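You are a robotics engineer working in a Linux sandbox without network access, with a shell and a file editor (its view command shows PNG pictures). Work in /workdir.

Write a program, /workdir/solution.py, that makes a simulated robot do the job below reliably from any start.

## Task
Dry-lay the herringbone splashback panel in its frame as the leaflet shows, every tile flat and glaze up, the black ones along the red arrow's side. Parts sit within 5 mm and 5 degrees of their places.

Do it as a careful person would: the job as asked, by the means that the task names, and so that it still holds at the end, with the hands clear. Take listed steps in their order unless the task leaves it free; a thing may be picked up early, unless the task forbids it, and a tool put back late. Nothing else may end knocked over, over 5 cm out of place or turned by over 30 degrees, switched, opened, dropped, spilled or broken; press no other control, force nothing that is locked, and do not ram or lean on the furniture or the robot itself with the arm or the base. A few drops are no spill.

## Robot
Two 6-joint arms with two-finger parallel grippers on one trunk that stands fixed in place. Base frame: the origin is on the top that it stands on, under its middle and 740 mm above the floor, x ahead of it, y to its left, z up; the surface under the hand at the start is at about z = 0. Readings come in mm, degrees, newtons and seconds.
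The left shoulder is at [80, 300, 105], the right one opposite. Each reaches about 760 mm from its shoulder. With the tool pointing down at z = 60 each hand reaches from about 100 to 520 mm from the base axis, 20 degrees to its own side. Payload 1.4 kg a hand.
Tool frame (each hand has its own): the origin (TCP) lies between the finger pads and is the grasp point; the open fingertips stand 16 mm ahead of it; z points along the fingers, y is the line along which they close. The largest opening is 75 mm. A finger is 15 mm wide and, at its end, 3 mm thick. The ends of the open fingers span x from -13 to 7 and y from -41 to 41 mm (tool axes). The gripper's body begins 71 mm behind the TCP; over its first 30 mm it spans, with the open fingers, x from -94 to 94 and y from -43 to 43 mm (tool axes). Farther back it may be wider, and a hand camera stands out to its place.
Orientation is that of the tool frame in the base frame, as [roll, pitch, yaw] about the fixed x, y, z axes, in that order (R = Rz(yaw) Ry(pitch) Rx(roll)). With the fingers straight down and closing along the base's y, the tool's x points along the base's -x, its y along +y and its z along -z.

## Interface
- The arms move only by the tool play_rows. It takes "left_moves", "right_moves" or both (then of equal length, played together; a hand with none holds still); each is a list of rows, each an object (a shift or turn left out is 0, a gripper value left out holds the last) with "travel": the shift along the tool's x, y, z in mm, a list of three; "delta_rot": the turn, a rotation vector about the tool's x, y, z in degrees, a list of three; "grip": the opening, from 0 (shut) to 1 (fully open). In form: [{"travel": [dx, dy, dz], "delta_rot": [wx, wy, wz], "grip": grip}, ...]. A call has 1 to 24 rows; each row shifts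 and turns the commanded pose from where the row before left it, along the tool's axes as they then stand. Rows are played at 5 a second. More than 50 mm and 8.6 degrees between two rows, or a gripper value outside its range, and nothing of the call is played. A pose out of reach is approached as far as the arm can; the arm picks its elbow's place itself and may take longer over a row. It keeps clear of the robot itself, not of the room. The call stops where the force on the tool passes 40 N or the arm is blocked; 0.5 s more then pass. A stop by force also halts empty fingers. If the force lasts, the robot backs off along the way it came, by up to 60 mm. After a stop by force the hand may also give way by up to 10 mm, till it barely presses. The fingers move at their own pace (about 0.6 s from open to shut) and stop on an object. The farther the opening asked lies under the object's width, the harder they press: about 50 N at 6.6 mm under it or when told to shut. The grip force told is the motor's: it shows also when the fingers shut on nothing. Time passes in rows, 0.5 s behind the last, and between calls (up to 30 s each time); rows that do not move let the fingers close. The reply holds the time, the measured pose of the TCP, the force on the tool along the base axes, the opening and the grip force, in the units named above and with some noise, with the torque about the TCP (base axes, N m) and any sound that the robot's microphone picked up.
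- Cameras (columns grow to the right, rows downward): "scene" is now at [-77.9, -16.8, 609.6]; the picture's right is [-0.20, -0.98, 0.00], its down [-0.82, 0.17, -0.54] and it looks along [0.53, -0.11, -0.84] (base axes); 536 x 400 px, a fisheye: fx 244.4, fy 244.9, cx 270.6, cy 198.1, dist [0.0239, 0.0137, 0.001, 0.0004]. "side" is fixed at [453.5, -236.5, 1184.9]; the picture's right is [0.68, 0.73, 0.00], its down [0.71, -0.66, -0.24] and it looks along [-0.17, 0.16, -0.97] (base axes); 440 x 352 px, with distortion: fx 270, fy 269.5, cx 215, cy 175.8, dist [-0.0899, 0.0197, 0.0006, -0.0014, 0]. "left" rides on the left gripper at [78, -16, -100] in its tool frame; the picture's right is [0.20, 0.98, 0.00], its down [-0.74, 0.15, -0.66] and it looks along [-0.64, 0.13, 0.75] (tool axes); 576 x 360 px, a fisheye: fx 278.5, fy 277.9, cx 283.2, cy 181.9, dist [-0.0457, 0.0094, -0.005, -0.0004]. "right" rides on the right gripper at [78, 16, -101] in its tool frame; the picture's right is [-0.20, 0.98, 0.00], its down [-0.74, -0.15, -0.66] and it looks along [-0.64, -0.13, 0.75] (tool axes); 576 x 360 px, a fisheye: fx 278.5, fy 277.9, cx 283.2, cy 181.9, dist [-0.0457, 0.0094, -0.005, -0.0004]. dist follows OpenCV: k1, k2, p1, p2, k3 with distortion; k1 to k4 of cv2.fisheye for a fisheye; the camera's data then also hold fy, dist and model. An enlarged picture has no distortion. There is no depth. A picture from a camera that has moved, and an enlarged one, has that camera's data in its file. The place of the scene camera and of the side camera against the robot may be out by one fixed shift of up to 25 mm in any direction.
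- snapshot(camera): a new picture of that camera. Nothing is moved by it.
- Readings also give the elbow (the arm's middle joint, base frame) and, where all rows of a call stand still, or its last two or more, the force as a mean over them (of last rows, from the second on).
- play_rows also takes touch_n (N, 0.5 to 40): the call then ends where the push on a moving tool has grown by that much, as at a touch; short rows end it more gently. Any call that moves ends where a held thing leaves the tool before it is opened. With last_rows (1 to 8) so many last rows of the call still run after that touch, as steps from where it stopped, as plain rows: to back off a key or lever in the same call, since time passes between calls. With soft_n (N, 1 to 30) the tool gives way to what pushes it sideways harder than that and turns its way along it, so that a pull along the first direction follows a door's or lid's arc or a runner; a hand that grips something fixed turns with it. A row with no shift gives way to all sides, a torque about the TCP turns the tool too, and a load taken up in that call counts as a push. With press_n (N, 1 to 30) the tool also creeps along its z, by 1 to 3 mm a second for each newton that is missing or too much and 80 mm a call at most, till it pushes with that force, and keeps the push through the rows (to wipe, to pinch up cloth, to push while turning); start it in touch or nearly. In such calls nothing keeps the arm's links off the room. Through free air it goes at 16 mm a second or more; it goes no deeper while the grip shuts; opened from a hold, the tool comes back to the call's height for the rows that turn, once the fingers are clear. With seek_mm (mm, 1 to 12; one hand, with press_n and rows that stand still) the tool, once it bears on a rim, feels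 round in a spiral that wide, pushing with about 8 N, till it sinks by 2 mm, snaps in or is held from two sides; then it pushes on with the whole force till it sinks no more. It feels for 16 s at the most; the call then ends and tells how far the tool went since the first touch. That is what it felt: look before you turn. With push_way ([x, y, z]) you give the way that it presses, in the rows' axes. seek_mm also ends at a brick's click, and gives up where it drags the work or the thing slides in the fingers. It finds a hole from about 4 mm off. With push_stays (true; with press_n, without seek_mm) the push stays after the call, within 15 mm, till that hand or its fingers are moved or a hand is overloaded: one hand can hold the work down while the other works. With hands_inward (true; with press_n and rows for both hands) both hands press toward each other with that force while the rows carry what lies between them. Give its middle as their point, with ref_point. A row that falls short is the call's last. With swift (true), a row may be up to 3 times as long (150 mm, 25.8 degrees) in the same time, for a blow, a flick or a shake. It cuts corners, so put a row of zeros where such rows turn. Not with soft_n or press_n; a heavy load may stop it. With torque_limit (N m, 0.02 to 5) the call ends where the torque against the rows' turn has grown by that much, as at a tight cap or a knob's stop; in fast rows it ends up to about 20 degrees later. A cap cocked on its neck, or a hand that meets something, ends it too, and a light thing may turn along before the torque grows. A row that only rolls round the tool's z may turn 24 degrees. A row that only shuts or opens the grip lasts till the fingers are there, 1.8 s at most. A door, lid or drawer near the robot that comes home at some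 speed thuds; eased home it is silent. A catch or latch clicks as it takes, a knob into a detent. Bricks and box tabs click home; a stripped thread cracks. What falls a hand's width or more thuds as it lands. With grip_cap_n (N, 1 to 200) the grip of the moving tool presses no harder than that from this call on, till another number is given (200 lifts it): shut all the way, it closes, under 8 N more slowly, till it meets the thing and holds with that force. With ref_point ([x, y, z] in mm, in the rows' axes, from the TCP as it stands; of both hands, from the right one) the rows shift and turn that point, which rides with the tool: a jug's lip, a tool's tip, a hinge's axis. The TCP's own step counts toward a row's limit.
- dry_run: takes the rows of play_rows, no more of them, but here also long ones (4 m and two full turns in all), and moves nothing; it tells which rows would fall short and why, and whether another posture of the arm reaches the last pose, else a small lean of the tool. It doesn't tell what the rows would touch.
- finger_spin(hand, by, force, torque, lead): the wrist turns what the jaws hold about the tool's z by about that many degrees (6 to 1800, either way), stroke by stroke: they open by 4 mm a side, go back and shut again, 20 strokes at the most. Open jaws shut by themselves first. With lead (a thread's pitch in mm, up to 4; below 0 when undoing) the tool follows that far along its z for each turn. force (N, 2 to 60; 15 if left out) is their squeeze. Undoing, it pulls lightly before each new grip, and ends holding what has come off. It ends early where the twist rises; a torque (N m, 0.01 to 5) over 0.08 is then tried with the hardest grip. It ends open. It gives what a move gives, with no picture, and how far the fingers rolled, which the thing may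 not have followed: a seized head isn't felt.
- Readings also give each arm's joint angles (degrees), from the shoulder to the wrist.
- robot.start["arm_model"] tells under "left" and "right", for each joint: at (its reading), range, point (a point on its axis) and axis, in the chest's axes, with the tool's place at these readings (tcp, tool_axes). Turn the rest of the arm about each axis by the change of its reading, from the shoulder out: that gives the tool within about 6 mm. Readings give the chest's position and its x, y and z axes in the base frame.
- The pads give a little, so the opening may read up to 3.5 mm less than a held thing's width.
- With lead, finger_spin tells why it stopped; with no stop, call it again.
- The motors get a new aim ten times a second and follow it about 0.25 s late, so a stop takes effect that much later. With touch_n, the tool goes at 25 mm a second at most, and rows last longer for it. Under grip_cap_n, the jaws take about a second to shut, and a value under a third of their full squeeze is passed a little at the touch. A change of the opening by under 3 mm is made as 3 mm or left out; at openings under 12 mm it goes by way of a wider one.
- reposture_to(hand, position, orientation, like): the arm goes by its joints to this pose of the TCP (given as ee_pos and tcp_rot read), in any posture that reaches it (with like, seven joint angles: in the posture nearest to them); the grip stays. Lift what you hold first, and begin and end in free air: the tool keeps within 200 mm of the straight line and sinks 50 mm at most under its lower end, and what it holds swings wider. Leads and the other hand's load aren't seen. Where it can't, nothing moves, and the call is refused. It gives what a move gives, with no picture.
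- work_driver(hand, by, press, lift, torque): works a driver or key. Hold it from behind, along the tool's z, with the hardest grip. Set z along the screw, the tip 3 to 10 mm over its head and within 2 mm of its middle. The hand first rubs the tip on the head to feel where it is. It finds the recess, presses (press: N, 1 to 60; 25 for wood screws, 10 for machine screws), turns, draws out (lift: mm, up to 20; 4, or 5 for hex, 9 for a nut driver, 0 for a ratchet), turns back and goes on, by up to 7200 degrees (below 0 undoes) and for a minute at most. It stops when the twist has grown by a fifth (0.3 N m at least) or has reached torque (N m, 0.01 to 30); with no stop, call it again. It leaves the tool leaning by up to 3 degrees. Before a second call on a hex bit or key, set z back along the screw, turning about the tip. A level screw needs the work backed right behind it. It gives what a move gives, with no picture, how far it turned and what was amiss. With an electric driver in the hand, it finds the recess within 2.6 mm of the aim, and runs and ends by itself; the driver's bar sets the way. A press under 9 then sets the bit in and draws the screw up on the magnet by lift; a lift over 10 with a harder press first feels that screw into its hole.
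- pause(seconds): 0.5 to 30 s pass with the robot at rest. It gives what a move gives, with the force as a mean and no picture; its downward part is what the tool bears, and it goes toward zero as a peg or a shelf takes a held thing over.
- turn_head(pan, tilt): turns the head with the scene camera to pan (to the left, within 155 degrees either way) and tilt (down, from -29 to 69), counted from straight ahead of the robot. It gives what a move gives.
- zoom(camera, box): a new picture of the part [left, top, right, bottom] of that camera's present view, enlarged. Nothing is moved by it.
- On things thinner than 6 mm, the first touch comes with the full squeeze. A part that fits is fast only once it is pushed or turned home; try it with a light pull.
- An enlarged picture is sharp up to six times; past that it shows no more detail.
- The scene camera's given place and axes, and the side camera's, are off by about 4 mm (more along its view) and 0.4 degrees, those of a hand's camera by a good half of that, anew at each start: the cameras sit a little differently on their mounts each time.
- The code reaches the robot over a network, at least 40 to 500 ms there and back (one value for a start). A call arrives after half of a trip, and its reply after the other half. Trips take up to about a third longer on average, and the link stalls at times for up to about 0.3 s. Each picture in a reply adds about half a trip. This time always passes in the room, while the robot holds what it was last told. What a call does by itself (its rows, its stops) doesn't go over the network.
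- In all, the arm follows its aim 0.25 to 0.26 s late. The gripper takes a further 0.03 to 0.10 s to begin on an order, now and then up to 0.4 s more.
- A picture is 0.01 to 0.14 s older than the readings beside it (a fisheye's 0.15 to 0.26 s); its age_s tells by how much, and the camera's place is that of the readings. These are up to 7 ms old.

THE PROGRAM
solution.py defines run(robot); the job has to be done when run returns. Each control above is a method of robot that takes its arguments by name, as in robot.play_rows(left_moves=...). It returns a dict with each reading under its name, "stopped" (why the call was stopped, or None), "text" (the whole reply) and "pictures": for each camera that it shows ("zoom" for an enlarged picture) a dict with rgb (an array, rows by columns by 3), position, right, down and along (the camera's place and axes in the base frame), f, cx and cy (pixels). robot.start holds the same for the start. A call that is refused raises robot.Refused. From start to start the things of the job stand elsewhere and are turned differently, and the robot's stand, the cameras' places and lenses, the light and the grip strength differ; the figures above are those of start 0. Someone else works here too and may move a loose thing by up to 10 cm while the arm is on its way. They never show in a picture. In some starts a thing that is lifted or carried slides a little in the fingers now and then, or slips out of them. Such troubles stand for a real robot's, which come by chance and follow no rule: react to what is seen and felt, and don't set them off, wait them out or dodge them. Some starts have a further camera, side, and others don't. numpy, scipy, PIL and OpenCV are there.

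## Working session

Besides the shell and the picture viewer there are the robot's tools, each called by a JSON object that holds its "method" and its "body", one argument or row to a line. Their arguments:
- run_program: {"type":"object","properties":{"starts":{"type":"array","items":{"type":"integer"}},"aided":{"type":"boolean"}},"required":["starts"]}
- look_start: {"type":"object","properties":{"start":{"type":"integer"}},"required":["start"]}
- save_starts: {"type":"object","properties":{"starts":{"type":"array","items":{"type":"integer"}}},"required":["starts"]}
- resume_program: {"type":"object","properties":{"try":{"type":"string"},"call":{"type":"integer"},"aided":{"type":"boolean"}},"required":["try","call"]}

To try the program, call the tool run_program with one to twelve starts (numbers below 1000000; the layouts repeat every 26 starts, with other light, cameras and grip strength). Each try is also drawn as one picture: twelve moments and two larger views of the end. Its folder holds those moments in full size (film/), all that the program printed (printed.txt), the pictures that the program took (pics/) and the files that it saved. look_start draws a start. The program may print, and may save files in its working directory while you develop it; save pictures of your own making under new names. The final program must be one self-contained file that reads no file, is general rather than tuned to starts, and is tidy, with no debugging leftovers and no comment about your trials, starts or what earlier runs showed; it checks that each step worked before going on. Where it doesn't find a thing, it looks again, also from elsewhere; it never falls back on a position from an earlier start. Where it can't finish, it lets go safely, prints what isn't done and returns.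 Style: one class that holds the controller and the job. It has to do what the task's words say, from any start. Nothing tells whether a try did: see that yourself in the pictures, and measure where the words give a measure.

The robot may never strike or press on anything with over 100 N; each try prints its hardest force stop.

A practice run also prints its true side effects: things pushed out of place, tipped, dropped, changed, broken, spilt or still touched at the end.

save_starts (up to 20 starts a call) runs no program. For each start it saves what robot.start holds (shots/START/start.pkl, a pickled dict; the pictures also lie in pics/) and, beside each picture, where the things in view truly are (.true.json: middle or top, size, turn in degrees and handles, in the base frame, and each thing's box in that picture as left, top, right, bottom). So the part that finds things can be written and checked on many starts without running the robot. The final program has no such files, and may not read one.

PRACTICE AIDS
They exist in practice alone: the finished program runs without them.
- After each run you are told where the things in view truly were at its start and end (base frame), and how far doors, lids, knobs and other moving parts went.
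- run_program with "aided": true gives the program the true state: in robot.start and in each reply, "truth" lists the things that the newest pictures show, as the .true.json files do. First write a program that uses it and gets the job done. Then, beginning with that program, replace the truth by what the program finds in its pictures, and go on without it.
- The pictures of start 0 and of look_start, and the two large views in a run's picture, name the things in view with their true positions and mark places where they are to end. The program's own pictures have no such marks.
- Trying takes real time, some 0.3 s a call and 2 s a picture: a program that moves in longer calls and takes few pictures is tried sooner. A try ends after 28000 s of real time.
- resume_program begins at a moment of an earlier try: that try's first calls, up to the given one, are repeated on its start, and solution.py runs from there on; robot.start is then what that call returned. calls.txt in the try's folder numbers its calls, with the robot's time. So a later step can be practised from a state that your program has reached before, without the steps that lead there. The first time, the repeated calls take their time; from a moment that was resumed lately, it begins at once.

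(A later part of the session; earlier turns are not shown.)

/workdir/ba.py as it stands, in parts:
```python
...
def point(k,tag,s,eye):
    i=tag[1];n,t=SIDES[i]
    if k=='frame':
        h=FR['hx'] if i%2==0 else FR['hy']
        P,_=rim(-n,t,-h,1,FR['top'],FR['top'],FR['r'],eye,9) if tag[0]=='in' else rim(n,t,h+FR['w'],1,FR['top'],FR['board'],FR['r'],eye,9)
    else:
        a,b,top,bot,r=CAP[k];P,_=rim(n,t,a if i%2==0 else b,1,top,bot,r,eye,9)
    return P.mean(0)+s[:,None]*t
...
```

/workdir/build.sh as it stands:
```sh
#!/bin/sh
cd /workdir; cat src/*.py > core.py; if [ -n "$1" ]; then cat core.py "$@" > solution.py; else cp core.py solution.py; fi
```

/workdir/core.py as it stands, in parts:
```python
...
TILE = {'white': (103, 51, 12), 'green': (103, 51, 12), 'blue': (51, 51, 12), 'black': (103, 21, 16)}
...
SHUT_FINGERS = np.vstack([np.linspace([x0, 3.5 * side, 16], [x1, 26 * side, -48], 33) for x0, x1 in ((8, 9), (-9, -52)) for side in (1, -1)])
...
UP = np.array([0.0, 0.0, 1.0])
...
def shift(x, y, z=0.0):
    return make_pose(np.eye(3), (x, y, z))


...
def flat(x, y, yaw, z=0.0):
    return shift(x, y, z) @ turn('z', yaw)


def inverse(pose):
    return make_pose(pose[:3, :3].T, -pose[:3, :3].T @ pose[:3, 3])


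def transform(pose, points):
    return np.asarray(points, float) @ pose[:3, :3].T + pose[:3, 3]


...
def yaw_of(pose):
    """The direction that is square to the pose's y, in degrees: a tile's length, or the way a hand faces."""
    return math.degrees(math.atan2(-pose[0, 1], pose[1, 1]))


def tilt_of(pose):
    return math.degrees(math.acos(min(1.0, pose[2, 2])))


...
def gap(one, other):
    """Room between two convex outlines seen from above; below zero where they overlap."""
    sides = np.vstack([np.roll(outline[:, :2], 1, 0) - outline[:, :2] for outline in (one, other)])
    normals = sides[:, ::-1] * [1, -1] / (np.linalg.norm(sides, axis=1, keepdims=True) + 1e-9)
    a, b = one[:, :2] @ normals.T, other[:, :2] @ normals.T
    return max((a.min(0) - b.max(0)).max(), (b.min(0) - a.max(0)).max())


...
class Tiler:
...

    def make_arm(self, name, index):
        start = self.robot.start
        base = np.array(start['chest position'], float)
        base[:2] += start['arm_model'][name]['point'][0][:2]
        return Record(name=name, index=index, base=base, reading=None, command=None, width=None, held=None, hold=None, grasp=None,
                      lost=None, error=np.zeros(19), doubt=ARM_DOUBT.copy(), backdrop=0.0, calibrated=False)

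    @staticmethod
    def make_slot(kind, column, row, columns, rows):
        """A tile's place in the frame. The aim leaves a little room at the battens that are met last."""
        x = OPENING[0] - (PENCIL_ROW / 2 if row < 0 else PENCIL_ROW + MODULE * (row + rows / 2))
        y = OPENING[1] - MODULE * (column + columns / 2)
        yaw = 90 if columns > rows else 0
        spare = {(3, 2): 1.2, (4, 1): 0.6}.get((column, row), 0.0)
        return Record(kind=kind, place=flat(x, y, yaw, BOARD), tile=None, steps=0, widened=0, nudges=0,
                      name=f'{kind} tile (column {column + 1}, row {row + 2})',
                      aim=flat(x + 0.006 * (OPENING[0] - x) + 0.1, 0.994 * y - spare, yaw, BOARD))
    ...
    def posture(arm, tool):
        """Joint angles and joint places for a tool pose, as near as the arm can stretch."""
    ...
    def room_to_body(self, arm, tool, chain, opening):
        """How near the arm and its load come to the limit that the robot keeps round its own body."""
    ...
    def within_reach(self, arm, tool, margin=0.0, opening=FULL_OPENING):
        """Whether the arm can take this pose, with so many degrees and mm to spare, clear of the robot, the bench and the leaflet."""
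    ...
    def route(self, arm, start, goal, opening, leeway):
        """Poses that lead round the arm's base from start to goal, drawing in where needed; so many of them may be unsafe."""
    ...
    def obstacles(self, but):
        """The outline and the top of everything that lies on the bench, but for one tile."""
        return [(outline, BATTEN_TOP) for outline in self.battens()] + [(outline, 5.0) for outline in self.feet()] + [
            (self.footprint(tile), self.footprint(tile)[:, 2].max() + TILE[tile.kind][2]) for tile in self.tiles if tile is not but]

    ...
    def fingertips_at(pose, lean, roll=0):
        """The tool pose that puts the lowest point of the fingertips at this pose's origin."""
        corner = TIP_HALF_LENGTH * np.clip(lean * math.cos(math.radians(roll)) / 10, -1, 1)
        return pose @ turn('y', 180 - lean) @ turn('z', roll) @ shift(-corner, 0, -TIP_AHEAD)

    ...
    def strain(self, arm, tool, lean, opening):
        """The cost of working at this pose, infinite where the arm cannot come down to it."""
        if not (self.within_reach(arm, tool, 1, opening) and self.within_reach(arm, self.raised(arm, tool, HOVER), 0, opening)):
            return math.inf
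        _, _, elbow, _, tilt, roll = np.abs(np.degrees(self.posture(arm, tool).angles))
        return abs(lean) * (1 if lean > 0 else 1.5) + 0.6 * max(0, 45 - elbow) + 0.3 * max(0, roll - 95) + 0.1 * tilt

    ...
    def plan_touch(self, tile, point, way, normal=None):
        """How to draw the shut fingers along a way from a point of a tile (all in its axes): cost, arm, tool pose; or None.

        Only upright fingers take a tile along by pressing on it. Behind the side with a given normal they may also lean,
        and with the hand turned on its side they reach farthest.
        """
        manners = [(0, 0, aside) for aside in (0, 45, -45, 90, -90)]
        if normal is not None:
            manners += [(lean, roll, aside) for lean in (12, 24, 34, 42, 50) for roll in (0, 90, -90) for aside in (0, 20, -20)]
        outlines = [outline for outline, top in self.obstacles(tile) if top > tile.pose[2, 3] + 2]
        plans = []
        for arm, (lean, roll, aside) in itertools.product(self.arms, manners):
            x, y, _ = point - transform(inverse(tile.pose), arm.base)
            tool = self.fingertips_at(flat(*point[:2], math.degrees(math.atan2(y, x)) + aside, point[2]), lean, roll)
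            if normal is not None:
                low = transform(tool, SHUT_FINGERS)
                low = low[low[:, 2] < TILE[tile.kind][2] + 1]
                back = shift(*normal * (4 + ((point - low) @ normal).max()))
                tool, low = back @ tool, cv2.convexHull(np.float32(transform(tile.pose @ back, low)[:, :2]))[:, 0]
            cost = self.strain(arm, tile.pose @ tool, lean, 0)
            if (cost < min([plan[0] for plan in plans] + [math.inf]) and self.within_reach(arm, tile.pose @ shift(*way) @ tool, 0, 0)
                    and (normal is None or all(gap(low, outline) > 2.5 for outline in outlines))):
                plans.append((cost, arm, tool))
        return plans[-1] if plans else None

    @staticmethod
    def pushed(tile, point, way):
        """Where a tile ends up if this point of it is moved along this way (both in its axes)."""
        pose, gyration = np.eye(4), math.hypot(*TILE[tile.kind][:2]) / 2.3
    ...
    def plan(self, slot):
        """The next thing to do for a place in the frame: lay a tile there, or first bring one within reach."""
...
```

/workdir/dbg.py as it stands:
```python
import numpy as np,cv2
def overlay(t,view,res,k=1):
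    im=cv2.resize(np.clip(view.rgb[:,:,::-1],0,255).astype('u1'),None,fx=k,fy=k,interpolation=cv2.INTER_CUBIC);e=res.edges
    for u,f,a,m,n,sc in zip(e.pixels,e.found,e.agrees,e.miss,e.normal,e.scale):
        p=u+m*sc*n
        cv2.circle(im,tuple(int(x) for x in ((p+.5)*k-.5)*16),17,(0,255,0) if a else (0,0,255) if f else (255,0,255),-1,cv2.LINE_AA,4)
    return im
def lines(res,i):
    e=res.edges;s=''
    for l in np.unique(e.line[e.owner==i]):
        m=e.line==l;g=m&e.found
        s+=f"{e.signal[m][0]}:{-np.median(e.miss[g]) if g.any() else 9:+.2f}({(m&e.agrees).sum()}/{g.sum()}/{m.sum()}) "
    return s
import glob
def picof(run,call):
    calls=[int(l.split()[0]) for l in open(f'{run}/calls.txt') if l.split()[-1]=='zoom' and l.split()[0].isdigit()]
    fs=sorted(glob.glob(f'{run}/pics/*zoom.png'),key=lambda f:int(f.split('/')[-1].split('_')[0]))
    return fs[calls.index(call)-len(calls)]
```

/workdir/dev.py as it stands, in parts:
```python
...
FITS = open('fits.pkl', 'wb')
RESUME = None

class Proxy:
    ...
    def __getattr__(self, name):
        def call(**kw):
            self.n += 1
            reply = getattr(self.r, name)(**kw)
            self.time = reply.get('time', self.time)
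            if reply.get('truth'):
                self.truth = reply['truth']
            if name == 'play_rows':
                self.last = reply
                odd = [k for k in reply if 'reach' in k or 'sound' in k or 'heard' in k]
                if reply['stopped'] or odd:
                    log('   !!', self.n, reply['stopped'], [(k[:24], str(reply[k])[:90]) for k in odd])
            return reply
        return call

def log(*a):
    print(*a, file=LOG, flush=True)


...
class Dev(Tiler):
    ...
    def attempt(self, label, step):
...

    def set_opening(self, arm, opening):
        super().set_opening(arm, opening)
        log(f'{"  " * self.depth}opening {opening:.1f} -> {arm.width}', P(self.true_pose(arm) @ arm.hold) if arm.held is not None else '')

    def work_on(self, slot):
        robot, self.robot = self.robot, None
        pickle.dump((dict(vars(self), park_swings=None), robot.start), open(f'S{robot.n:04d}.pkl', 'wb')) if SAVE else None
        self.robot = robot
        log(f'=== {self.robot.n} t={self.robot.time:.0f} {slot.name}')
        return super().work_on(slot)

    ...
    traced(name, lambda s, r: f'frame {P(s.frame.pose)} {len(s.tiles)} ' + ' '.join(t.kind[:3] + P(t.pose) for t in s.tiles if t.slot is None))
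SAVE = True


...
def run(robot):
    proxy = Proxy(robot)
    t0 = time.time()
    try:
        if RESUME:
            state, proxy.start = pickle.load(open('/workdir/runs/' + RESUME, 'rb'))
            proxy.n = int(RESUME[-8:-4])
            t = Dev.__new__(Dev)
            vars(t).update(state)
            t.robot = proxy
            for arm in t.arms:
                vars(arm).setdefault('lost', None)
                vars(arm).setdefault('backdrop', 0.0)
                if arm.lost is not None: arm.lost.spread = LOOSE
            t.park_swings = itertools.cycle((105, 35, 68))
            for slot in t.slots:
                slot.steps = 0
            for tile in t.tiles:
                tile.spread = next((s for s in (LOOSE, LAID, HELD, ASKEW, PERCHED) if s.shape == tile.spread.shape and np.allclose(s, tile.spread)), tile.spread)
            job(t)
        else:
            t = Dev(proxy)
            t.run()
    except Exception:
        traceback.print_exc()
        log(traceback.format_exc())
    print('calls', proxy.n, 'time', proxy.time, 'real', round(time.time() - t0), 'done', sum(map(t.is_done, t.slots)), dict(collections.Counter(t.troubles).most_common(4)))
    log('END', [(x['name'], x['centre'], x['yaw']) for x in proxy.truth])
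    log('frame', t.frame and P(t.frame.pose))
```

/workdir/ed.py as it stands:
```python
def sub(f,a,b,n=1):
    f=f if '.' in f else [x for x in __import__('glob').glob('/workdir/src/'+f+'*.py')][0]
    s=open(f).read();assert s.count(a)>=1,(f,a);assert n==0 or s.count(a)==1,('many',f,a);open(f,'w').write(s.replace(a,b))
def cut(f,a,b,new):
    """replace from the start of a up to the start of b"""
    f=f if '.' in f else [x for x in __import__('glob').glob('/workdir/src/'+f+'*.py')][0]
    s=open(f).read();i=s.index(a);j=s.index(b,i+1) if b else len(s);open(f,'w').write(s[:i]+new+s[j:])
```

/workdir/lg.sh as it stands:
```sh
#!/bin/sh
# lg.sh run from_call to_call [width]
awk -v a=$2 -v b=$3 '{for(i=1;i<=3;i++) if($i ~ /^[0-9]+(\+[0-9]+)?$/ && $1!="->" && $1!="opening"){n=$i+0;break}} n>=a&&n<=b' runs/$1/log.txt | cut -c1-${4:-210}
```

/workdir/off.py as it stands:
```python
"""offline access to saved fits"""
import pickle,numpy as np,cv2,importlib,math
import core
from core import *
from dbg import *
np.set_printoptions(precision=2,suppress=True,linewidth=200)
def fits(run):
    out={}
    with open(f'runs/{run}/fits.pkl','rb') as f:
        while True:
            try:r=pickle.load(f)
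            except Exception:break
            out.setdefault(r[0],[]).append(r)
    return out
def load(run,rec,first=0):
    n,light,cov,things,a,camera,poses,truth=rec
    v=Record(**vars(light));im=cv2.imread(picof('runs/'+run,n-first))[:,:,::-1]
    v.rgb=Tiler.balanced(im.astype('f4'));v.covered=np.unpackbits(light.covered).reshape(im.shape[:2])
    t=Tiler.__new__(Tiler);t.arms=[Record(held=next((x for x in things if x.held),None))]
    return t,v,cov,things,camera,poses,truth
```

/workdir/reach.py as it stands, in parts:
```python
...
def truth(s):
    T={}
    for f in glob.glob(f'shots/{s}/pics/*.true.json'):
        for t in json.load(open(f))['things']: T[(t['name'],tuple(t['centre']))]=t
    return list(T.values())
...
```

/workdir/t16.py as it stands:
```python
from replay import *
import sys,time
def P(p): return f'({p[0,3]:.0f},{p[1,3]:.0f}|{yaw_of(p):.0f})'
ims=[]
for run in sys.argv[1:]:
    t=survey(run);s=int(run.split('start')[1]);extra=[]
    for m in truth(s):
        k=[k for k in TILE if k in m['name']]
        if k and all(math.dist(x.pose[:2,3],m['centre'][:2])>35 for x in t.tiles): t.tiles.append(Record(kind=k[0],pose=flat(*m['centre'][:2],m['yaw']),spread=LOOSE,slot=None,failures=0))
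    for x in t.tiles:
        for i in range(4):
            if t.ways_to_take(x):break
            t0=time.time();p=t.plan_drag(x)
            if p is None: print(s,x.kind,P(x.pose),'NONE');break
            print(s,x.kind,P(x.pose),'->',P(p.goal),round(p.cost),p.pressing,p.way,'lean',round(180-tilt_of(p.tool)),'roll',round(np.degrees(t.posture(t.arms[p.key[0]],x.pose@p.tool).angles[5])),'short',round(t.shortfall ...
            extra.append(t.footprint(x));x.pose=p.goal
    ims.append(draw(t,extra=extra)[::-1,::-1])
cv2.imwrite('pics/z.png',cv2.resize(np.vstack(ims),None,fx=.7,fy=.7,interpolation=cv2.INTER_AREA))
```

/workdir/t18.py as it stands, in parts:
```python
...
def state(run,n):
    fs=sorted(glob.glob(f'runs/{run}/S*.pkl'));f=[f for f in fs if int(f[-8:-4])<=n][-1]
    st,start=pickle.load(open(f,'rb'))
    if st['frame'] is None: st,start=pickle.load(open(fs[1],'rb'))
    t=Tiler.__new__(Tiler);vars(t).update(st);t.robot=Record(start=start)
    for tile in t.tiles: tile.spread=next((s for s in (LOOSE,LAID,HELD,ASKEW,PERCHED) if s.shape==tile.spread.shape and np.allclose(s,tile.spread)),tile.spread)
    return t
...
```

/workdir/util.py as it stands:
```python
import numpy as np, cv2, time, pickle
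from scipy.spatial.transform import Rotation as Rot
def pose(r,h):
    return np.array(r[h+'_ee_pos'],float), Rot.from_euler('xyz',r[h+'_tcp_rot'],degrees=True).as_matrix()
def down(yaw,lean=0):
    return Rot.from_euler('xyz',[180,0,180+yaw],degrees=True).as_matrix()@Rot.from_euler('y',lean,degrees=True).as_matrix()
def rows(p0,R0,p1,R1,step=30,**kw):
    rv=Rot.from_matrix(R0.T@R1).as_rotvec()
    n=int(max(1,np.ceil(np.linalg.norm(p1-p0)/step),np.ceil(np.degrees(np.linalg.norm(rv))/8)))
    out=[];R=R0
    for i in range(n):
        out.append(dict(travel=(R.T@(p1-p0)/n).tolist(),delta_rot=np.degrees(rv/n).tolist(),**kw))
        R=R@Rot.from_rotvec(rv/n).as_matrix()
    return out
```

View /workdir/pics/z.png

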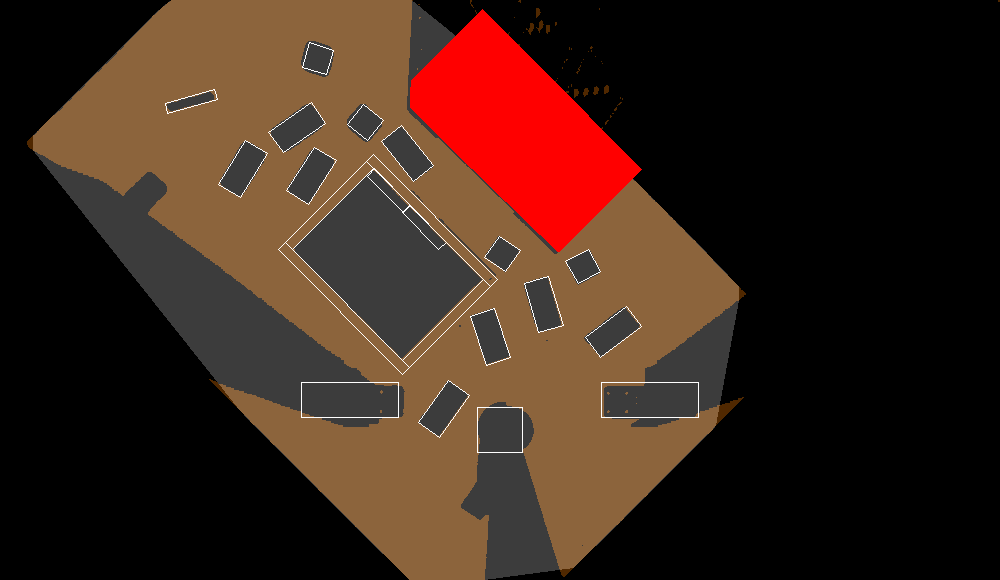

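```bash
cd /workdir && cat > t32.py <<'E'
from t18 import *
t=state('030_start24',70);t.bench=None
arm=t.arms[0];arm.error[:]=0
for z in (2.5,7,10):
  for lean in (42,50,54,58,62):
    out=[]
    for roll in (0,60,90,-60,-90,-110):
        best=0;why=''
        for r in range(600,780,2):
            tool=t.fingertips_at(flat(*arm.base[:2],30)@shift(r,0,z),lean,roll)
            if t.strain(arm,tool,lean,0)<1e9: best=r;low=transform(tool,SHUT_FINGERS)
        if best:
            rr=np.linalg.norm(low[:,:2]-arm.base[:2],axis=1)
            out.append(f'{roll}:{best}/{rr[low[:,2]<13].min():.0f}/{rr[low[:,2]<17].min():.0f}')
    print(z,lean,*out)
E
python3 t32.py; python3 - <<'E'
import sys;sys.path.insert(0,'/workdir')
from reach import truth
import math
for s in range(26):
    o=[]
    for m in truth(s):
        if 'tile' in m['name']:
            r=min(math.dist(m['centre'][:2],(60,y)) for y in (300,-300))
            if r>580:o.append(f"{m['name'][:8]} {r:.0f}")
    if o:print(s,o)
E
```

```text
2.5 42 0:646/636/632 60:668/644/638 90:692/667/660 -60:668/644/638 -90:692/667/660 -110:704/664/652
2.5 50 60:702/669/659 90:722/686/674 -60:702/669/659 -90:722/686/674
2.5 54 60:718/678/666 90:734/689/675 -60:718/678/666 -90:734/689/675
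2.5 58
2.5 62
7 42 0:644/638/634 60:668/653/646 90:692/675/667 -60:668/653/646 -90:692/675/667 -110:704/677/664
7 50 60:702/680/671 90:722/698/688 -60:702/680/671 -90:722/698/688
7 54 60:716/688/676 90:734/704/689 -60:716/688/676 -90:734/704/689
7 58 60:730/696/680 -60:730/696/680
7 62
10 42 0:644/641/636 60:666/654/649 90:690/678/671 -60:666/654/649 -90:690/678/671 -110:704/686/673
10 50 60:700/684/675 90:722/706/696 -60:700/684/675 -90:722/706/696 -110:732/698/678
10 54 60:716/698/686 90:734/714/699 -60:716/698/686 -90:734/714/699
10 58 60:730/706/692 90:746/719/701 -60:730/706/692 -90:746/719/701
10 62
3 ['black pe 580', 'square b 585']
5 ['green ti 602']
6 ['square b 617']
7 ['green ti 587']
8 ['square b 585']
11 ['square b 582']
12 ['square b 584', 'white ti 589', 'green ti 607']
16 ['green ti 583']
17 ['square b 621']
20 ['green ti 596']
23 ['square b 617']
24 ['black pe 681', 'green ti 588', 'square b 690']
25 ['white ti 642']
```

```bash
cd /workdir && python3 - <<'E'
from ed import *
cut('e','        manners = [(0, 0, aside)','    @staticmethod\n    def pushed','''        manners = [(0, 0, aside) for aside in (0, 45, -45, 90, -90)]
        if normal is not None:
            manners += [(lean, roll, aside) for lean in (12, 24, 34, 42, 48, 54) for roll in (0, 90, -90) for aside in (0, 20, -20)]
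        outlines = [outline for outline, top in self.obstacles(tile) if top > tile.pose[2, 3] + 2]
        size, plans = np.array(TILE[tile.kind]), []
        for arm, (lean, roll, aside) in itertools.product(self.arms, manners):
            x, y, _ = point - transform(inverse(tile.pose), arm.base)
            tip = flat(*point[:2], math.degrees(math.atan2(y, x)) + aside, size[2] - 5.5 if lean > 45 else point[2])
            tool = self.fingertips_at(tip, lean, roll)
            if normal is not None:
                low = transform(tool, SHUT_FINGERS)
                low = low[low[:, 2] < size[2] + 1]
                facing = low[(np.abs(np.cross(normal, low)[:, 2]) < np.abs(np.cross(normal, UP)) @ size / 2 + 5)]
                back = shift(*way / (way @ normal) * (4 + ((point - facing) @ normal).max(initial=0)))
                tool, low = back @ tool, cv2.convexHull(np.float32(transform(tile.pose @ back, low)[:, :2]))[:, 0]
            cost = self.strain(arm, tile.pose @ tool, lean, 0)
            if (cost < min([plan[0] for plan in plans] + [math.inf]) and self.within_reach(arm, tile.pose @ shift(*way) @ tool, 0, 0)
                    and (normal is None or all(gap(low, outline) > 2.5 for outline in outlines))):
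                plans.append((cost, arm, tool))
        return plans[-1] if plans else None

''')
E
./build.sh && python3 t16.py 028_start24 028_start25 028_start12 2>&1 | tail; ./lg.sh 030_start6 660 800 170 | grep -v -E "settle|^ *sup|opening" | head -70
```

```text
24 blue (742,364|72) -> (659,399|115) 262 False [25.9 96.6  0. ] lean 54 roll 101 short 200 122 2.2s
24 black (656,617|104) -> (587,598|49) 344 False [  0. 100.   0.] lean 48 roll 87 short 190 120 2.1s
24 green (465,726|-44) -> (412,644|-61) 197 False [ 25.9 -96.6   0. ] lean 34 roll 87 short 103 7 2.9s
25 white (657,-540|70) -> (596,-506|20) 327 False [  0. 100.   0.] lean 48 roll -104 short 159 89 1.5s
12 green (590,4|8) -> (592,74|-42) 203 False [  0. 100.   0.] lean 24 roll -87 short 122 92 4.1s
12 white (410,-774|-159) -> (403,-730|173) 207 False [ -0. -60.   0.] lean 34 roll -87 short 104 65 2.6s
  look 661 r tr=1 d[0.7 0.1 -1.5|0.5 -0.7 0.2] sd[0.7 0.9 0.6] n=117/133 foc=1.00 (103.3,-484.0,0.0|-24.2) moved[-0.5 -0.5 0.0|-0.0 -0.0 0.0] est-true [1.3 6.  0. ] -0.2
  look 665 r tr=1 d[0.1 0.0 0.0|0.1 0.0 -0.1] sd[0.9 0.6 0.5] n=100/100 foc=1.00 (103.1,-484.0,0.0|-24.2) moved[-0.2 0.0 0.0|-0.0 -0.0 -0.0] est-true [1.1 6.  0. ] -0.2
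  look 668 r tr=1 d[-0.2 -0.6 0.1|-0.0 -0.1 -0.0] sd[1.  0.5 0.7] n=97/98 foc=1.00 (101.6,-483.0,12.0|-24.3 t0.6) moved[-0.5 -0.9 0.3|-0.1 -0.3 -0.1] est-true [1.6 5.9 0.
lay 670 right white tile (column 5, row 3) (312.6,-323.0,9.4|-0.2)
   !! 671 stopped in row 5 (right hand): the held thing left the tool; the commanded pose is now the measured one []
TROUBLE 671 white tile (column 5, row 3) the tile slipped out of the fingers
=== 671 t=933 white tile (column 5, row 3)
find_lost 671 right
  look 673 r tr=1 d[0.4 -0.2 0.2|0.0 -0.1 -0.1] sd[0.6 0.7 1.1] n=121/175
-> bla(425.7,-342.4,9.4|-90.7) whi(238.8,-496.0,0.0|165.8)
pick 673 right white(238.8,-496.0,0.0|165.8) (238.8,-496.0,0.0|-14.2) 10
  look 675 r tr=1 d[1.1 1.0 0.3|0.4 0.2 0.2] sd[0.3 0.5 0.6] n=153/185 foc=0.80 (238.9,-496.6,0.0|-14.1) moved[0.2 -0.7 0.0|0.0 0.0 0.1] est-true [1.9 5.4 0. ] -0.1
  look 679 r tr=1 d[0.0 -0.0 0.2|0.2 0.1 0.2] sd[0.4 0.4 0.5] n=108/124 foc=0.77 (238.9,-496.9,0.0|-13.8) moved[-0.0 -0.3 0.0|0.0 -0.0 0.3] est-true [1.9 5.1 0. ] 0.2
  look 682 r tr=1 d[-0.5 -0.5 -0.0|0.0 0.1 -0.2] sd[0.5 0.5 0.7] n=94/125 foc=0.68 (236.0,-497.1,10.8|-14.6 t0.5) moved[-0.9 -0.8 0.0|0.0 -0.0 -0.9] est-true [2.  4.8 0.8
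lay 684 right white tile (column 5, row 3) (312.6,-323.0,9.4|-0.2)
  look 686 r tr=1 d[0.1 0.2 0.5|-0.2 -0.2 -0.1] sd[0.2 0.3 0.3] n=437/527 foc=0.87 (304.3,-327.3,44.2|1.0 t4.2) moved[-1.7 1.5 4.2|1.5 -4.2 1.2] est-true [0.9 6.5 3.1] 1.
  look 697 r tr=1 d[0.6 0.4 0.1|-0.0 0.1 0.1] sd[0.2 0.3 0.2] n=326/393 foc=0.88 (311.3,-322.5,20.7|-0.0 t0.5) moved[0.5 0.4 0.1|-0.0 0.1 0.1] est-true [0.3 6.5 3.7] 1.0
  inspect 707 right white(311.0,-322.9,9.4|-0.4)
    look 708 r tr=1 d[0.1 0.1 0.4|0.1 -0.2 0.1] sd[0.3 0.3 0.2] n=439/530 foc=0.99 (310.5,-324.6,10.0|-0.4 t0.4) moved[-0.5 -1.7 0.6|-0.1 -0.4 0.0] est-true [0.5 5.4 1. ]
  -> 11
=== 708 t=974 white tile (column 6, row 2)
survey 708
-> frame (323.1,-245.0,-0.0|-0.2) 16 blu(574.6,77.7,0.0|50.7) gre(88.4,-104.2,0.0|95.5) blu(515.1,-713.3,0.0|35.4)
search 715 white
  look 717 r tr=0 d[0.0 0.0 0.0|0.0 0.0 0.0] sd[2.1 2.1 1.5] n=0/0
  look 719 r tr=0 d[0.7 -0.0 0.1|0.1 -0.3 0.1] sd[1.5 1.3 1.5] n=14/44
  look 721 r tr=1 d[-0.1 -0.1 0.4|0.1 -0.0 -0.0] sd[2.  1.9 1. ] n=44/44
  look 724 l tr=0 d[0.0 0.0 0.0|0.0 0.0 0.0] sd[3.1 3.3 1.9] n=0/0
  look 727 r tr=1 d[-0.3 -0.5 0.8|-0.0 -0.4 -0.1] sd[0.5 1.  1. ] n=178/190
  look 729 r tr=0 d[0.0 0.0 0.0|0.0 0.0 0.0] sd[2.2 2.2 1.7] n=0/0
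  look 733 l tr=1 d[0.0 1.1 -1.0|0.8 0.2 -0.3] sd[2.3 2.8 2. ] n=29/48
  look 737 r tr=0 d[0.0 0.0 0.0|0.0 0.0 0.0] sd[2.2 2.1 1.6] n=0/0
  look 740 r tr=0 d[0.0 0.0 0.0|0.0 0.0 0.0] sd[2.2 2.2 1.6] n=0/0
TROUBLE 740 search no free way for the right arm
  look 743 r tr=1 d[-0.9 2.4 0.8|0.1 0.1 0.3] sd[0.3 0.2 0.7] n=432/568
  look 745 r tr=1 d[-0.1 -0.1 -1.2|-0.2 -0.4 0.1] sd[1.6 1.3 0.9] n=104/150
  look 747 r tr=1 d[-1.0 0.2 -0.5|-0.3 -0.2 0.2] sd[0.9 1.5 1.1] n=116/254
  look 749 r tr=1 d[-0.3 -0.2 0.2|0.0 0.0 0.2] sd[0.2 0.5 0.4] n=427/514
  look 751 r tr=1 d[0.1 1.7 0.6|-0.2 0.0 0.1] sd[0.2 0.5 0.4] n=514/671
   !! 754 stopped in row 8 (left hand): the arm was blocked (forearm on the robot's body); the commanded pose is now the measured one []
   !! 755 None [('left hand out of reach, ', "row 1 (row 1: the arm would meet the robot's body; short by 7.0 mm and 0.0 degrees)")]
   !! 756 None [('left hand out of reach, ', "row 1 (row 1: the arm would meet the robot's body; short by 22.0 mm and 3.0 degrees)")]
TROUBLE 756 search the left arm did not get where it was sent
  look 759 l tr=0 d[-0.5 -0.3 0.1|-0.4 -0.3 -0.6] sd[2.4 2.3 2.2] n=15/19
  look 761 l tr=0 d[0.4 -0.9 0.3|0.2 0.8 0.4] sd[2.7 2.7 1.9] n=18/47
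   !! 762 stopped in row 4 (left hand): the arm was blocked; the commanded pose is now the measured one []
  look 766 r tr=1 d[-0.8 -1.1 0.7|0.2 -0.7 -0.0] sd[0.6 1.  1.2] n=145/183
  look 768 r tr=1 d[-0.0 -1.3 -0.0|0.0 0.1 0.0] sd[0.4 0.5 0.4] n=323/375
  look 770 r tr=0 d[0.9 1.7 0.3|0.6 -0.4 0.6] sd[1.8 1.7 1.5] n=5/19
  look 772 r tr=1 d[-0.5 -0.7 0.6|0.4 -0.4 -0.1] sd[1.1 1.1 1.4] n=49/72
  find_lost 772 right
    look 774 r tr=1 d[-0.3 -2.7 0.3|-0.4 -0.3 0.0] sd[0.3 0.4 0.2] n=701/793
    fallen_in 774 namespace white(323.5,-167.0,-0.0|-0.2)
    -> None
    look 776 r tr=1 d[-0.1 -0.4 0.5|-0.2 -0.1 -0.1] sd[0.3 0.2 0.3] n=766/934
    fallen_in 776 namespace white(323.5,-167.0,-0.0|-0.2)
    -> None
    look 778 r tr=1 d[0.2 -0.3 -0.3|-0.2 -0.1 0.3] sd[0.3 0.3 0.2] n=697/846
    fallen_in 778 namespace white(323.5,-167.0,-0.0|-0.2)
    -> None
    look 780 r tr=1 d[0.5 0.5 -0.1|-0.1 -0.2 -0.1] sd[0.5 0.4 0.3] n=532/644
    fallen_in 780 namespace white(323.5,-167.0,-0.0|-0.2)
    -> None
    look 782 r tr=1 d[0.3 0.4 -0.4|-0.1 0.0 0.1] sd[0.3 0.3 0.3] n=529/642
    fallen_in 782 namespace white(323.5,-167.0,-0.0|-0.2)
    -> None
  -> bla(425.8,-348.4,9.4|-90.0) whi(312.8,-323.4,9.4|0.1)
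  find_lost 782 right
    look 784 r tr=1 d[-0.1 1.6 1.0|-0.1 -0.1 0.0] sd[0.4 0.3 0.2] n=620/734
    fallen_in 784 namespace white(322.8,-323.0,0.0|-0.2)
```

```bash
cd /workdir && ls runs/030_start6 | grep -v -E "^[LS][0-9]" ; sed -n '752,763p' runs/030_start6/calls.txt | cut -c1-250; for s in 8 9 14 10; do echo == $s; grep -E "TROUBLE|CRASH|!!" runs/030_start$s/log.txt | cut -c1-200 | awk '{k=$0; gsub(/[0-9.]+/,"",k); if(c[k]++<2)print}' | head -14; done
```

```text
calls.txt
film
film.png
fits.pkl
log.txt
pics
printed.txt
solution.py
752 1075.2 s play_rows
753 1080.9 s play_rows
754 1083.2 s play_rows
755 1084.3 s play_rows
756 1085.3 s play_rows
757 1089.2 s play_rows
758 1090.7 s play_rows
759 1090.9 s zoom
760 1096.1 s play_rows
761 1096.3 s zoom
762 1098.7 s play_rows
763 1104.4 s play_rows
== 8
   !! 33 None [('right hand out of reach,', 'row 1 (row 1: joint 4 at its end (1 is at the shoulder); short by 6.0 mm and 0.0 degrees)')]
   !! 34 None [('right hand out of reach,', 'row 1 (row 1: joint 4 at its end (1 is at the shoulder); short by 6.0 mm and 0.0 degrees)')]
   !! 634 stopped in row 1 (right hand): the held thing left the tool; the commanded pose is now the measured one []
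TROUBLE 634 white tile (column 6, row 2) the tile slipped out of the fingers
TROUBLE 933 green tile (column 4, row 2) no green tile is within reach
   !! 959 None [('left hand out of reach, ', "row 2 (row 2: the arm would meet the robot's body; short by 8.0 mm and 2.0 degrees)")]
   !! 960 None [('left hand out of reach, ', "row 1 (row 1: the arm would meet the robot's body; short by 20.0 mm and 5.0 degrees)")]
TROUBLE 961 search the left arm did not get where it was sent
   !! 982 None [('right hand out of reach,', "row 10 (row 10: the arm would meet the robot's body; short by 14.0 mm and 5.0 degrees)")]
   !! 983 None [('right hand out of reach,', "row 1 (row 1: the arm would meet the robot's body; short by 19.0 mm and 6.0 degrees)")]
TROUBLE 984 search the right arm did not get where it was sent
TROUBLE 990 search the left arm did not get where it was sent
TROUBLE 1015 green tile (column 4, row 2) the left arm did not get where it was sent
TROUBLE 1018 green tile (column 4, row 2) the left arm did not get where it was sent
== 9
   !! 132 None [('right hand out of reach,', "row 13 (row 13: the arm would meet the robot's body; short by 19.0 mm and 0.0 degrees)")]
   !! 133 None [('right hand out of reach,', "row 1 (row 1: the arm would meet the robot's body; short by 18.0 mm and 0.0 degrees)")]
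TROUBLE 134 search the right arm did not get where it was sent
   !! 279 stopped in row 4 (right hand): the force on the tool passed its limit at 40 N (the readings are from after the stop); the commanded pose is now the measured one []
== 14
   !! 305 None [('right hand out of reach,', "row 4 (row 4: the arm would meet the robot's body; short by 3.0 mm and 0.0 degrees)")]
   !! 312 None [('right hand out of reach,', "row 1 (row 1: the arm would meet the robot's body; short by 3.0 mm and 0.0 degrees)")]
TROUBLE 317 green tile (column 4, row 2) the fingers did not get down beside the green tile
TROUBLE 715 blue tile (column 6, row 4) the tile has turned in the fingers
   !! 792 None [('left hand out of reach, ', "row 4 (row 4: the arm would meet the robot's body; short by 16.0 mm and 3.0 degrees)")]
   !! 793 None [('left hand out of reach, ', "row 1 (row 1: the arm would meet the robot's body; short by 31.0 mm and 6.0 degrees)")]
TROUBLE 794 green tile (column 5, row 5) the left arm did not get where it was sent
== 10
TROUBLE 905 black tile (column 3, row 1) the fingers did not close on the black tile
TROUBLE 924 black tile (column 3, row 1) the fingers did not close on the black tile
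TROUBLE 965 black tile (column 3, row 1) the black tile is not where it was
```

```bash
cd /workdir && ls runs/030_start6/pics | awk -F_ '$1>=715 && $1<=765' | grep png | tr '\n' ' '; python3 - <<'E'
import json,glob,numpy as np
np.set_printoptions(precision=2,suppress=True)
for n in range(716,773):
    for f in glob.glob(f'/workdir/runs/030_start6/pics/{n}_zoom.json'):
        d=json.load(open(f));print(n,np.round(d['position']),np.array(d['along']))
E
```

```text
715_zoom.png 719_zoom.png 722_zoom.png 727_zoom.png 729_zoom.png 733_zoom.png 736_zoom.png 741_zoom.png 752_zoom.png 763_zoom.png 765_zoom.png 719 [  34. -442.  127.] [ 0.48 -0.45 -0.75]
722 [  34. -440.  139.] [ 0.48 -0.45 -0.76]
727 [ 185. -440.  210.] [ 0.55 -0.39 -0.74]
729 [ 153. -460.  153.] [ 0.68 -0.38 -0.62]
733 [ 150. -463.  109.] [ 0.69 -0.39 -0.61]
736 [ 148. -464.  120.] [ 0.69 -0.37 -0.62]
741 [ 212. -313.  148.] [ 0.77 -0.18 -0.61]
752 [ 226. -304.  129.] [ 0.73 -0.21 -0.66]
763 [ 225. -303.  152.] [ 0.75 -0.22 -0.63]
765 [-94.  -0. 595.] [ 0.36 -0.   -0.93]
766 [-94.  -0. 595.] [ 0.36 -0.   -0.93]
767 [-94.  -0. 595.] [ 0.36 -0.   -0.93]
768 [-94.  -0. 595.] [ 0.36 -0.   -0.93]
769 [-94.  -0. 595.] [ 0.36 -0.   -0.93]
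770 [-94.  -0. 595.] [ 0.36 -0.   -0.93]
772 [ 298. -535.  199.] [ 0.04 -0.69 -0.72]
```

```bash
cd /workdir && cat off.py | head -20; cat > t33.py <<'E'
from t18 import *
import sys
run=sys.argv[1];F=off.fits(run);t=state(run,int(sys.argv[2]))
for n in sorted(F):
    if int(sys.argv[2])<=n<=int(sys.argv[3]):
        v=F[n][0][1];T=v.tool
        s=f'{n} {T[:3,3].round()} yaw {yaw_of(T):.0f} lean {180-tilt_of(T):.0f}'
        for a in t.arms:
            p=t.posture(a,T);s+=f' | {np.degrees(p.angles).round()} room {t.room_to_body(a,T,p.chain,75):.0f}'
        print(s)
E
python3 t33.py 030_start6 715 772
```

```text
"""offline access to saved fits"""
import pickle,numpy as np,cv2,importlib,math
import core
from core import *
from dbg import *
np.set_printoptions(precision=2,suppress=True,linewidth=200)
def fits(run):
    out={}
    with open(f'runs/{run}/fits.pkl','rb') as f:
        while True:
            try:r=pickle.load(f)
            except Exception:break
            out.setdefault(r[0],[]).append(r)
    return out
def load(run,rec,first=0):
    n,light,cov,things,a,camera,poses,truth=rec
    v=Record(**vars(light));im=cv2.imread(picof('runs/'+run,n-first))[:,:,::-1]
    v.rgb=Tiler.balanced(im.astype('f4'));v.covered=np.unpackbits(light.covered).reshape(im.shape[:2])
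    t=Tiler.__new__(Tiler);t.arms=[Record(held=next((x for x in things if x.held),None))]
    return t,v,cov,things,camera,poses,truth
721 [ 447. -686.  101.] yaw -77 lean 35 | [-68.  77.  14.  55.   5.   8.] room 105 | [-41.  46.  48.  56.  20.  31.] room 179
727 [ 151. -401.   99.] yaw -71 lean 0 | [-82.  72.  14.  94.   0. -11.] room -11 | [-54. -21. 128.  74.   0.  18.] room 33
729 [ 318. -815.  102.] yaw -74 lean 35 | [-77.  78.  14.  53.  -1.  -2.] room 49 | [-62.  53.  38.  55.   7.  10.] room 180
743 [ 204. -364.  100.] yaw 92 lean 0 | [ -77.   69.   14.   97.   -0. -169.] room 22 | [ -8. -29. 132.  77.  -0. -99.] room 24
745 [  -1. -179.  100.] yaw 89 lean 0 | [-98.  40.  57.  83.   0. 173.] room -4 | [110. -21. 128.  74.  -0.  21.] room 25
747 [  48. -222.  101.] yaw 85 lean 0 | [ -91.   63.   14.  104.    0. -176.] room -51 | [ 94. -35. 134.  80.  -0.   8.] room -5
749 [ 177. -144.  100.] yaw 82 lean 0 | [ -73.   34.   66.   80.    0. -155.] room 80 | [ 58.  -8. 118.  70.  -0. -24.] room 48
751 [ 198. -241.   99.] yaw 79 lean 0 | [ -74.   65.   14.  101.    0. -152.] room 44 | [ 35. -20. 127.  73.  -0. -44.] room 37
766 [ 223. -445.  101.] yaw -71 lean 0 | [-77.  73.  14.  93.  -0.  -7.] room 44 | [-46.  -3. 113.  70.  -0.  24.] room 88
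768 [ 279. -405.  100.] yaw -73 lean 0 | [-73.  73.  14.  93.  -0.   1.] room 87 | [-32.   1. 110.  70.   0.  41.] room 124
772 [ 130. -464.  101.] yaw -79 lean 0 | [-84.  73.  14.  92.   0.  -6.] room -28 | [-69. -11. 120.  71.   0.  10.] room 42
```

```bash
cd /workdir && ./lg.sh 030_start9 262 290 190 | grep -v -E "^ *sup" | head -30; grep -E "^(===|survey|search|drag|pick|put_down|lay|find_lost)" runs/030_start9/log.txt | cut -c1-110 | sed -n 1,40p
```

```text
  look 264 l tr=1 d[-0.1 -0.6 0.6|-0.1 -0.1 -0.0] sd[0.7 0.4 0.3] n=253/276 foc=0.96 (371.8,323.2,16.5|0.1 t0.5) moved[0.0 -0.7 0.6|-0.2 -0.1 -0.1] est-true [ 9.8 -4.8  0.5] 0.1
  settle 264+0 ok=1 miss[0.9 0.2 -0.4|0.4 -0.2 0.1] lead[2.6 2.6 0.1]
  settle 264+2 ok=1 miss[0.8 -0.1 -0.7|-0.0 -0.2 -0.1] lead[ 4.   2.9 -1.8]
  opening 60.0 -> 60.6 
  inspect 269 left white(371.8,323.2,9.4|0.2)
    look 270 l tr=1 d[0.5 0.4 0.2|0.0 -0.0 0.1] sd[0.6 0.3 0.3] n=352/383 foc=1.00 (372.9,323.5,9.4|0.7) moved[1.1 0.2 -0.0|-0.1 0.2 0.6] est-true [10.9 -4.5  0.4] 0.7 off[1.0 -0.2 -0.0|-0.1
  -> 6
=== 270 t=422 blue tile (column 3, row 2)
pick 270 right blue(531.3,-188.9,0.0|57.5) (531.3,-188.9,0.0|-32.5) 0
  look 273 r tr=1 d[-3.7 -2.5 -5.5|-0.1 1.0 -0.1] sd[2.3 2.4 0.9] n=88/88 foc=1.00 (533.7,-189.2,0.0|-32.3) moved[2.4 -0.3 0.0|0.0 -0.0 0.2] est-true [12.7 -2.2  0. ] -0.3
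   !! 279 stopped in row 4 (right hand): the force on the tool passed its limit at 40 N (the readings are from after the stop); the commanded pose is now the measured one []
  settle 274+5 ok=0 miss[-58.9 -3.9 10.8|-0.7 11.1 0.2] lead[0. 0. 0.]
  settle 279+1 ok=1 miss[-1.6 0.7 -0.7|0.1 0.2 -0.0] lead[-1.3  0.8  3.5]
  look 281 r tr=1 d[1.1 0.3 3.4|0.2 -0.8 0.1] sd[2.1 2.2 0.6] n=88/88 foc=1.00 (532.5,-189.2,0.0|-32.8) moved[-1.2 -0.0 -0.0|0.0 0.0 -0.5] est-true [12.5 -2.2  0. ] 0.2
  settle 281+4 ok=1 miss[0.4 0.5 0.4|0.1 -0.3 -0.3] lead[-0.6  1.   0. ]
  look 286 r tr=1 d[0.4 0.2 0.9|0.1 -0.2 0.0] sd[1.8 1.9 0.5] n=88/88 foc=1.00 (531.8,-189.4,0.0|-32.8) moved[-0.7 -0.2 -0.0|0.0 0.0 -0.0] est-true [11.8 -2.4  0. ] 0.2
  settle 286+0 ok=1 miss[-0.7 0.1 -0.6|-0.0 -0.1 -0.3] lead[-0.6  1.   0. ]
  opening 0.0 -> 50.2 
  look 289 r tr=1 d[-0.1 -0.0 0.0|-0.0 -0.2 0.0] sd[1.8 1.8 0.7] n=72/72 foc=1.00 (537.0,-188.2,13.2|-33.1 t1.1) moved[-0.0 -0.4 -0.1|0.1 -0.1 -0.2] est-true [11.9 -2.2  0.2] -0.1
=== 2 t=2 black tile (column 1, row 1)
survey 2
search 11 black
pick 11 left black(174.3,190.2,-0.0|93.6) (174.3,190.2,-0.0|-86.4) 0
lay 30 left black tile (column 1, row 1) (435.0,349.3,9.4|90.2)
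=== 45 t=78 black tile (column 3, row 1)
pick 45 right black(408.8,-247.5,-0.0|2.2) (408.8,-247.5,-0.0|2.2) 0
put_down 65 right (132.0,-40.0,0.0|120.0)
=== 74 t=126 black tile (column 3, row 1)
pick 74 left black(132.5,-40.7,-0.0|119.9) (132.5,-40.7,-0.0|-60.1) 0
lay 88 left black tile (column 3, row 1) (435.4,245.9,9.4|-89.8)
=== 101 t=171 black tile (column 5, row 1)
survey 101
search 110 black
pick 138 left black(102.6,659.9,0.0|47.1) (102.6,659.9,0.0|47.1) 0
lay 149 left black tile (column 5, row 1) (435.7,142.5,9.4|-89.8)
=== 163 t=282 blue tile (column 1, row 2)
pick 163 left blue(506.6,448.5,0.0|34.5) (506.6,448.5,0.0|-55.5) 0
lay 178 left blue tile (column 1, row 2) (398.2,375.0,9.4|0.2)
=== 195 t=323 white tile (column 1, row 3)
pick 195 left white(363.6,27.1,0.0|9.8) (363.6,27.1,0.0|9.8) 0
lay 206 left white tile (column 1, row 3) (320.7,374.8,9.4|0.2)
=== 235 t=374 white tile (column 2, row 2)
pick 235 left white(256.8,-126.5,0.0|18.3) (256.8,-126.5,0.0|-161.7) 0
lay 253 left white tile (column 2, row 2) (372.5,323.3,9.4|0.2)
=== 270 t=422 blue tile (column 3, row 2)
pick 270 right blue(531.3,-188.9,0.0|57.5) (531.3,-188.9,0.0|-32.5) 0
put_down 291 right (300.0,8.0,0.0|90.0)
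=== 301 t=475 blue tile (column 3, row 2)
pick 301 left blue(300.6,7.7,-0.0|90.2) (300.6,7.7,-0.0|-89.8) 0
lay 316 left blue tile (column 3, row 2) (398.5,271.6,9.4|0.2)
=== 330 t=521 green tile (column 4, row 2)
pick 330 left green(375.1,476.8,-0.0|44.3) (375.1,476.8,-0.0|44.3) 0
lay 342 left green tile (column 4, row 2) (398.8,194.1,9.4|-89.8)
=== 358 t=558 green tile (column 3, row 3)
pick 358 left green(107.4,455.7,0.0|58.5) (107.4,455.7,0.0|58.5) 0
lay 369 left green tile (column 3, row 3) (346.9,245.6,9.4|-89.8)
=== 381 t=593 green tile (column 2, row 4)
pick 381 left green(222.5,562.7,0.0|1.2) (222.5,562.7,0.0|1.2) 0
lay 393 left green tile (column 2, row 4) (295.1,297.2,9.4|-89.8)
```

```bash
cd /workdir && python3 - <<'E'
from ed import *
sub('dev.py',"""                self.last = reply
""","""                self.last = reply
                a = 'left' if 'left_moves' in kw else 'right'
                rows = kw[a + '_moves']
                print(self.n, a[0], len(rows), np.sum([r['travel'] for r in rows], 0), np.sum([r['delta_rot'] for r in rows], 0), 'pos', reply[a + '_ee_pos'], reply[a + '_tcp_rot'],
                      'q', reply[a + '_joint angles'], 'F', reply[a + '_force'], 'w', reply[a + '_width'], file=MOVES, flush=True)
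""")
sub('dev.py',"RESUME = None","MOVES = open('moves.txt', 'w')\nRESUME = None")
sub('dev.py',"""    def set_opening(""","""    def route(self, arm, start, goal, opening, *a):
        poses = super().route(arm, start, goal, opening, *a)
        ROUTES.append((self.robot.n, arm.index, arm.error, start, goal, opening, poses))
        return poses

    def set_opening(""")
sub('dev.py',"SAVE = True","SAVE = True\nROUTES = []")
sub('dev.py',"    log('END',","    pickle.dump(ROUTES, open('routes.pkl', 'wb'))\n    log('END',")
E
cat > x5.py <<'E'
RESUME = '030_start9/S0270.pkl'
def job(t):
    s = [s for s in t.slots if s.tile is None][0]
    t.attempt('x', lambda: t.work_on(s))
E
./build.sh dev.py x5.py; sed -n '273,281p' runs/030_start9/calls.txt
```

```text
273 432.4 s zoom
274 434.4 s play_rows
275 435.7 s play_rows
276 436.8 s play_rows
277 437.8 s play_rows
278 439.7 s play_rows
279 441.5 s play_rows
280 445.9 s play_rows
281 446.2 s zoom
```

{"method": "resume_program", "body": {
  "try": "030_start9",
  "call": 270,
  "aided": true
}}

```text
start 9: the program ran to its end; ended at 466 s after 26 calls; force stops 0; side effects: none; picture: runs/031_start9/film.png
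truly, at the start (base frame, mm): black pencil tile middle [161.0, 194.0, 8.0], turned -88.0 degrees; black pencil tile middle [394.0, -240.0, 8.0], turned -178.0 degrees; black pencil tile middle [94.0, 664.0, 8.0], turned -133.0 degrees; square blue tile middle [521.0, -187.0, 6.0], turned 148.0 degrees; white tile middle [384.0, -68.0, 6.0], turned -15.0 degrees; white tile middle [351.0, 31.0, 6.0], turned 10.0 degrees; square blue tile middle [582.0, -105.0, 6.0], turned 77.0 degrees; green tile middle [408.0, 703.0, 6.0], turned -22.0 degrees; green tile middle [365.0, 482.0, 6.0], turned -136.0 degrees; green tile middle [241.0, 645.0, 6.0], turned 2.0 degrees; green tile middle [213.0, 569.0, 6.0], turned 1.0 degrees; white tile middle [190.0, -225.0, 6.0], turned -91.0 degrees; white tile middle [223.0, -65.0, 6.0], turned 19.0 degrees; white tile middle [181.0, 35.0, 6.0], turned 179.0 degrees; square blue tile middle [535.0, 576.0, 6.0], turned -54.0 degrees; square blue tile middle [496.0, 454.0, 6.0], turned 125.0 degrees
truly, at the end (base frame, mm): black pencil tile middle [425.0, 355.0, 17.0], turned 90.0 degrees; black pencil tile middle [424.0, 251.0, 17.0], turned -90.0 degrees; black pencil tile middle [423.0, 147.0, 17.0], turned 90.0 degrees; square blue tile middle [289.0, 13.0, 6.0], turned -90.0 degrees; white tile middle [384.0, -68.0, 6.0], turned -15.0 degrees; white tile middle [311.0, 380.0, 15.0], turned 0.0 degrees; square blue tile middle [582.0, -105.0, 6.0], turned 77.0 degrees; green tile middle [408.0, 703.0, 6.0], turned -22.0 degrees; green tile middle [365.0, 482.0, 6.0], turned -136.0 degrees; green tile middle [241.0, 645.0, 6.0], turned 2.0 degrees; green tile middle [213.0, 569.0, 6.0], turned 1.0 degrees; white tile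 middle [190.0, -225.0, 6.0], turned -91.0 degrees; white tile middle [362.0, 328.0, 15.0], turned -180.0 degrees; white tile middle [181.0, 35.0, 6.0], turned 179.0 degrees; square blue tile middle [535.0, 576.0, 6.0], turned -54.0 degrees; square blue tile middle [388.0, 381.0, 15.0], turned -180.0 degrees
calls 296 time 465.9 real 31 done 6 {}
```

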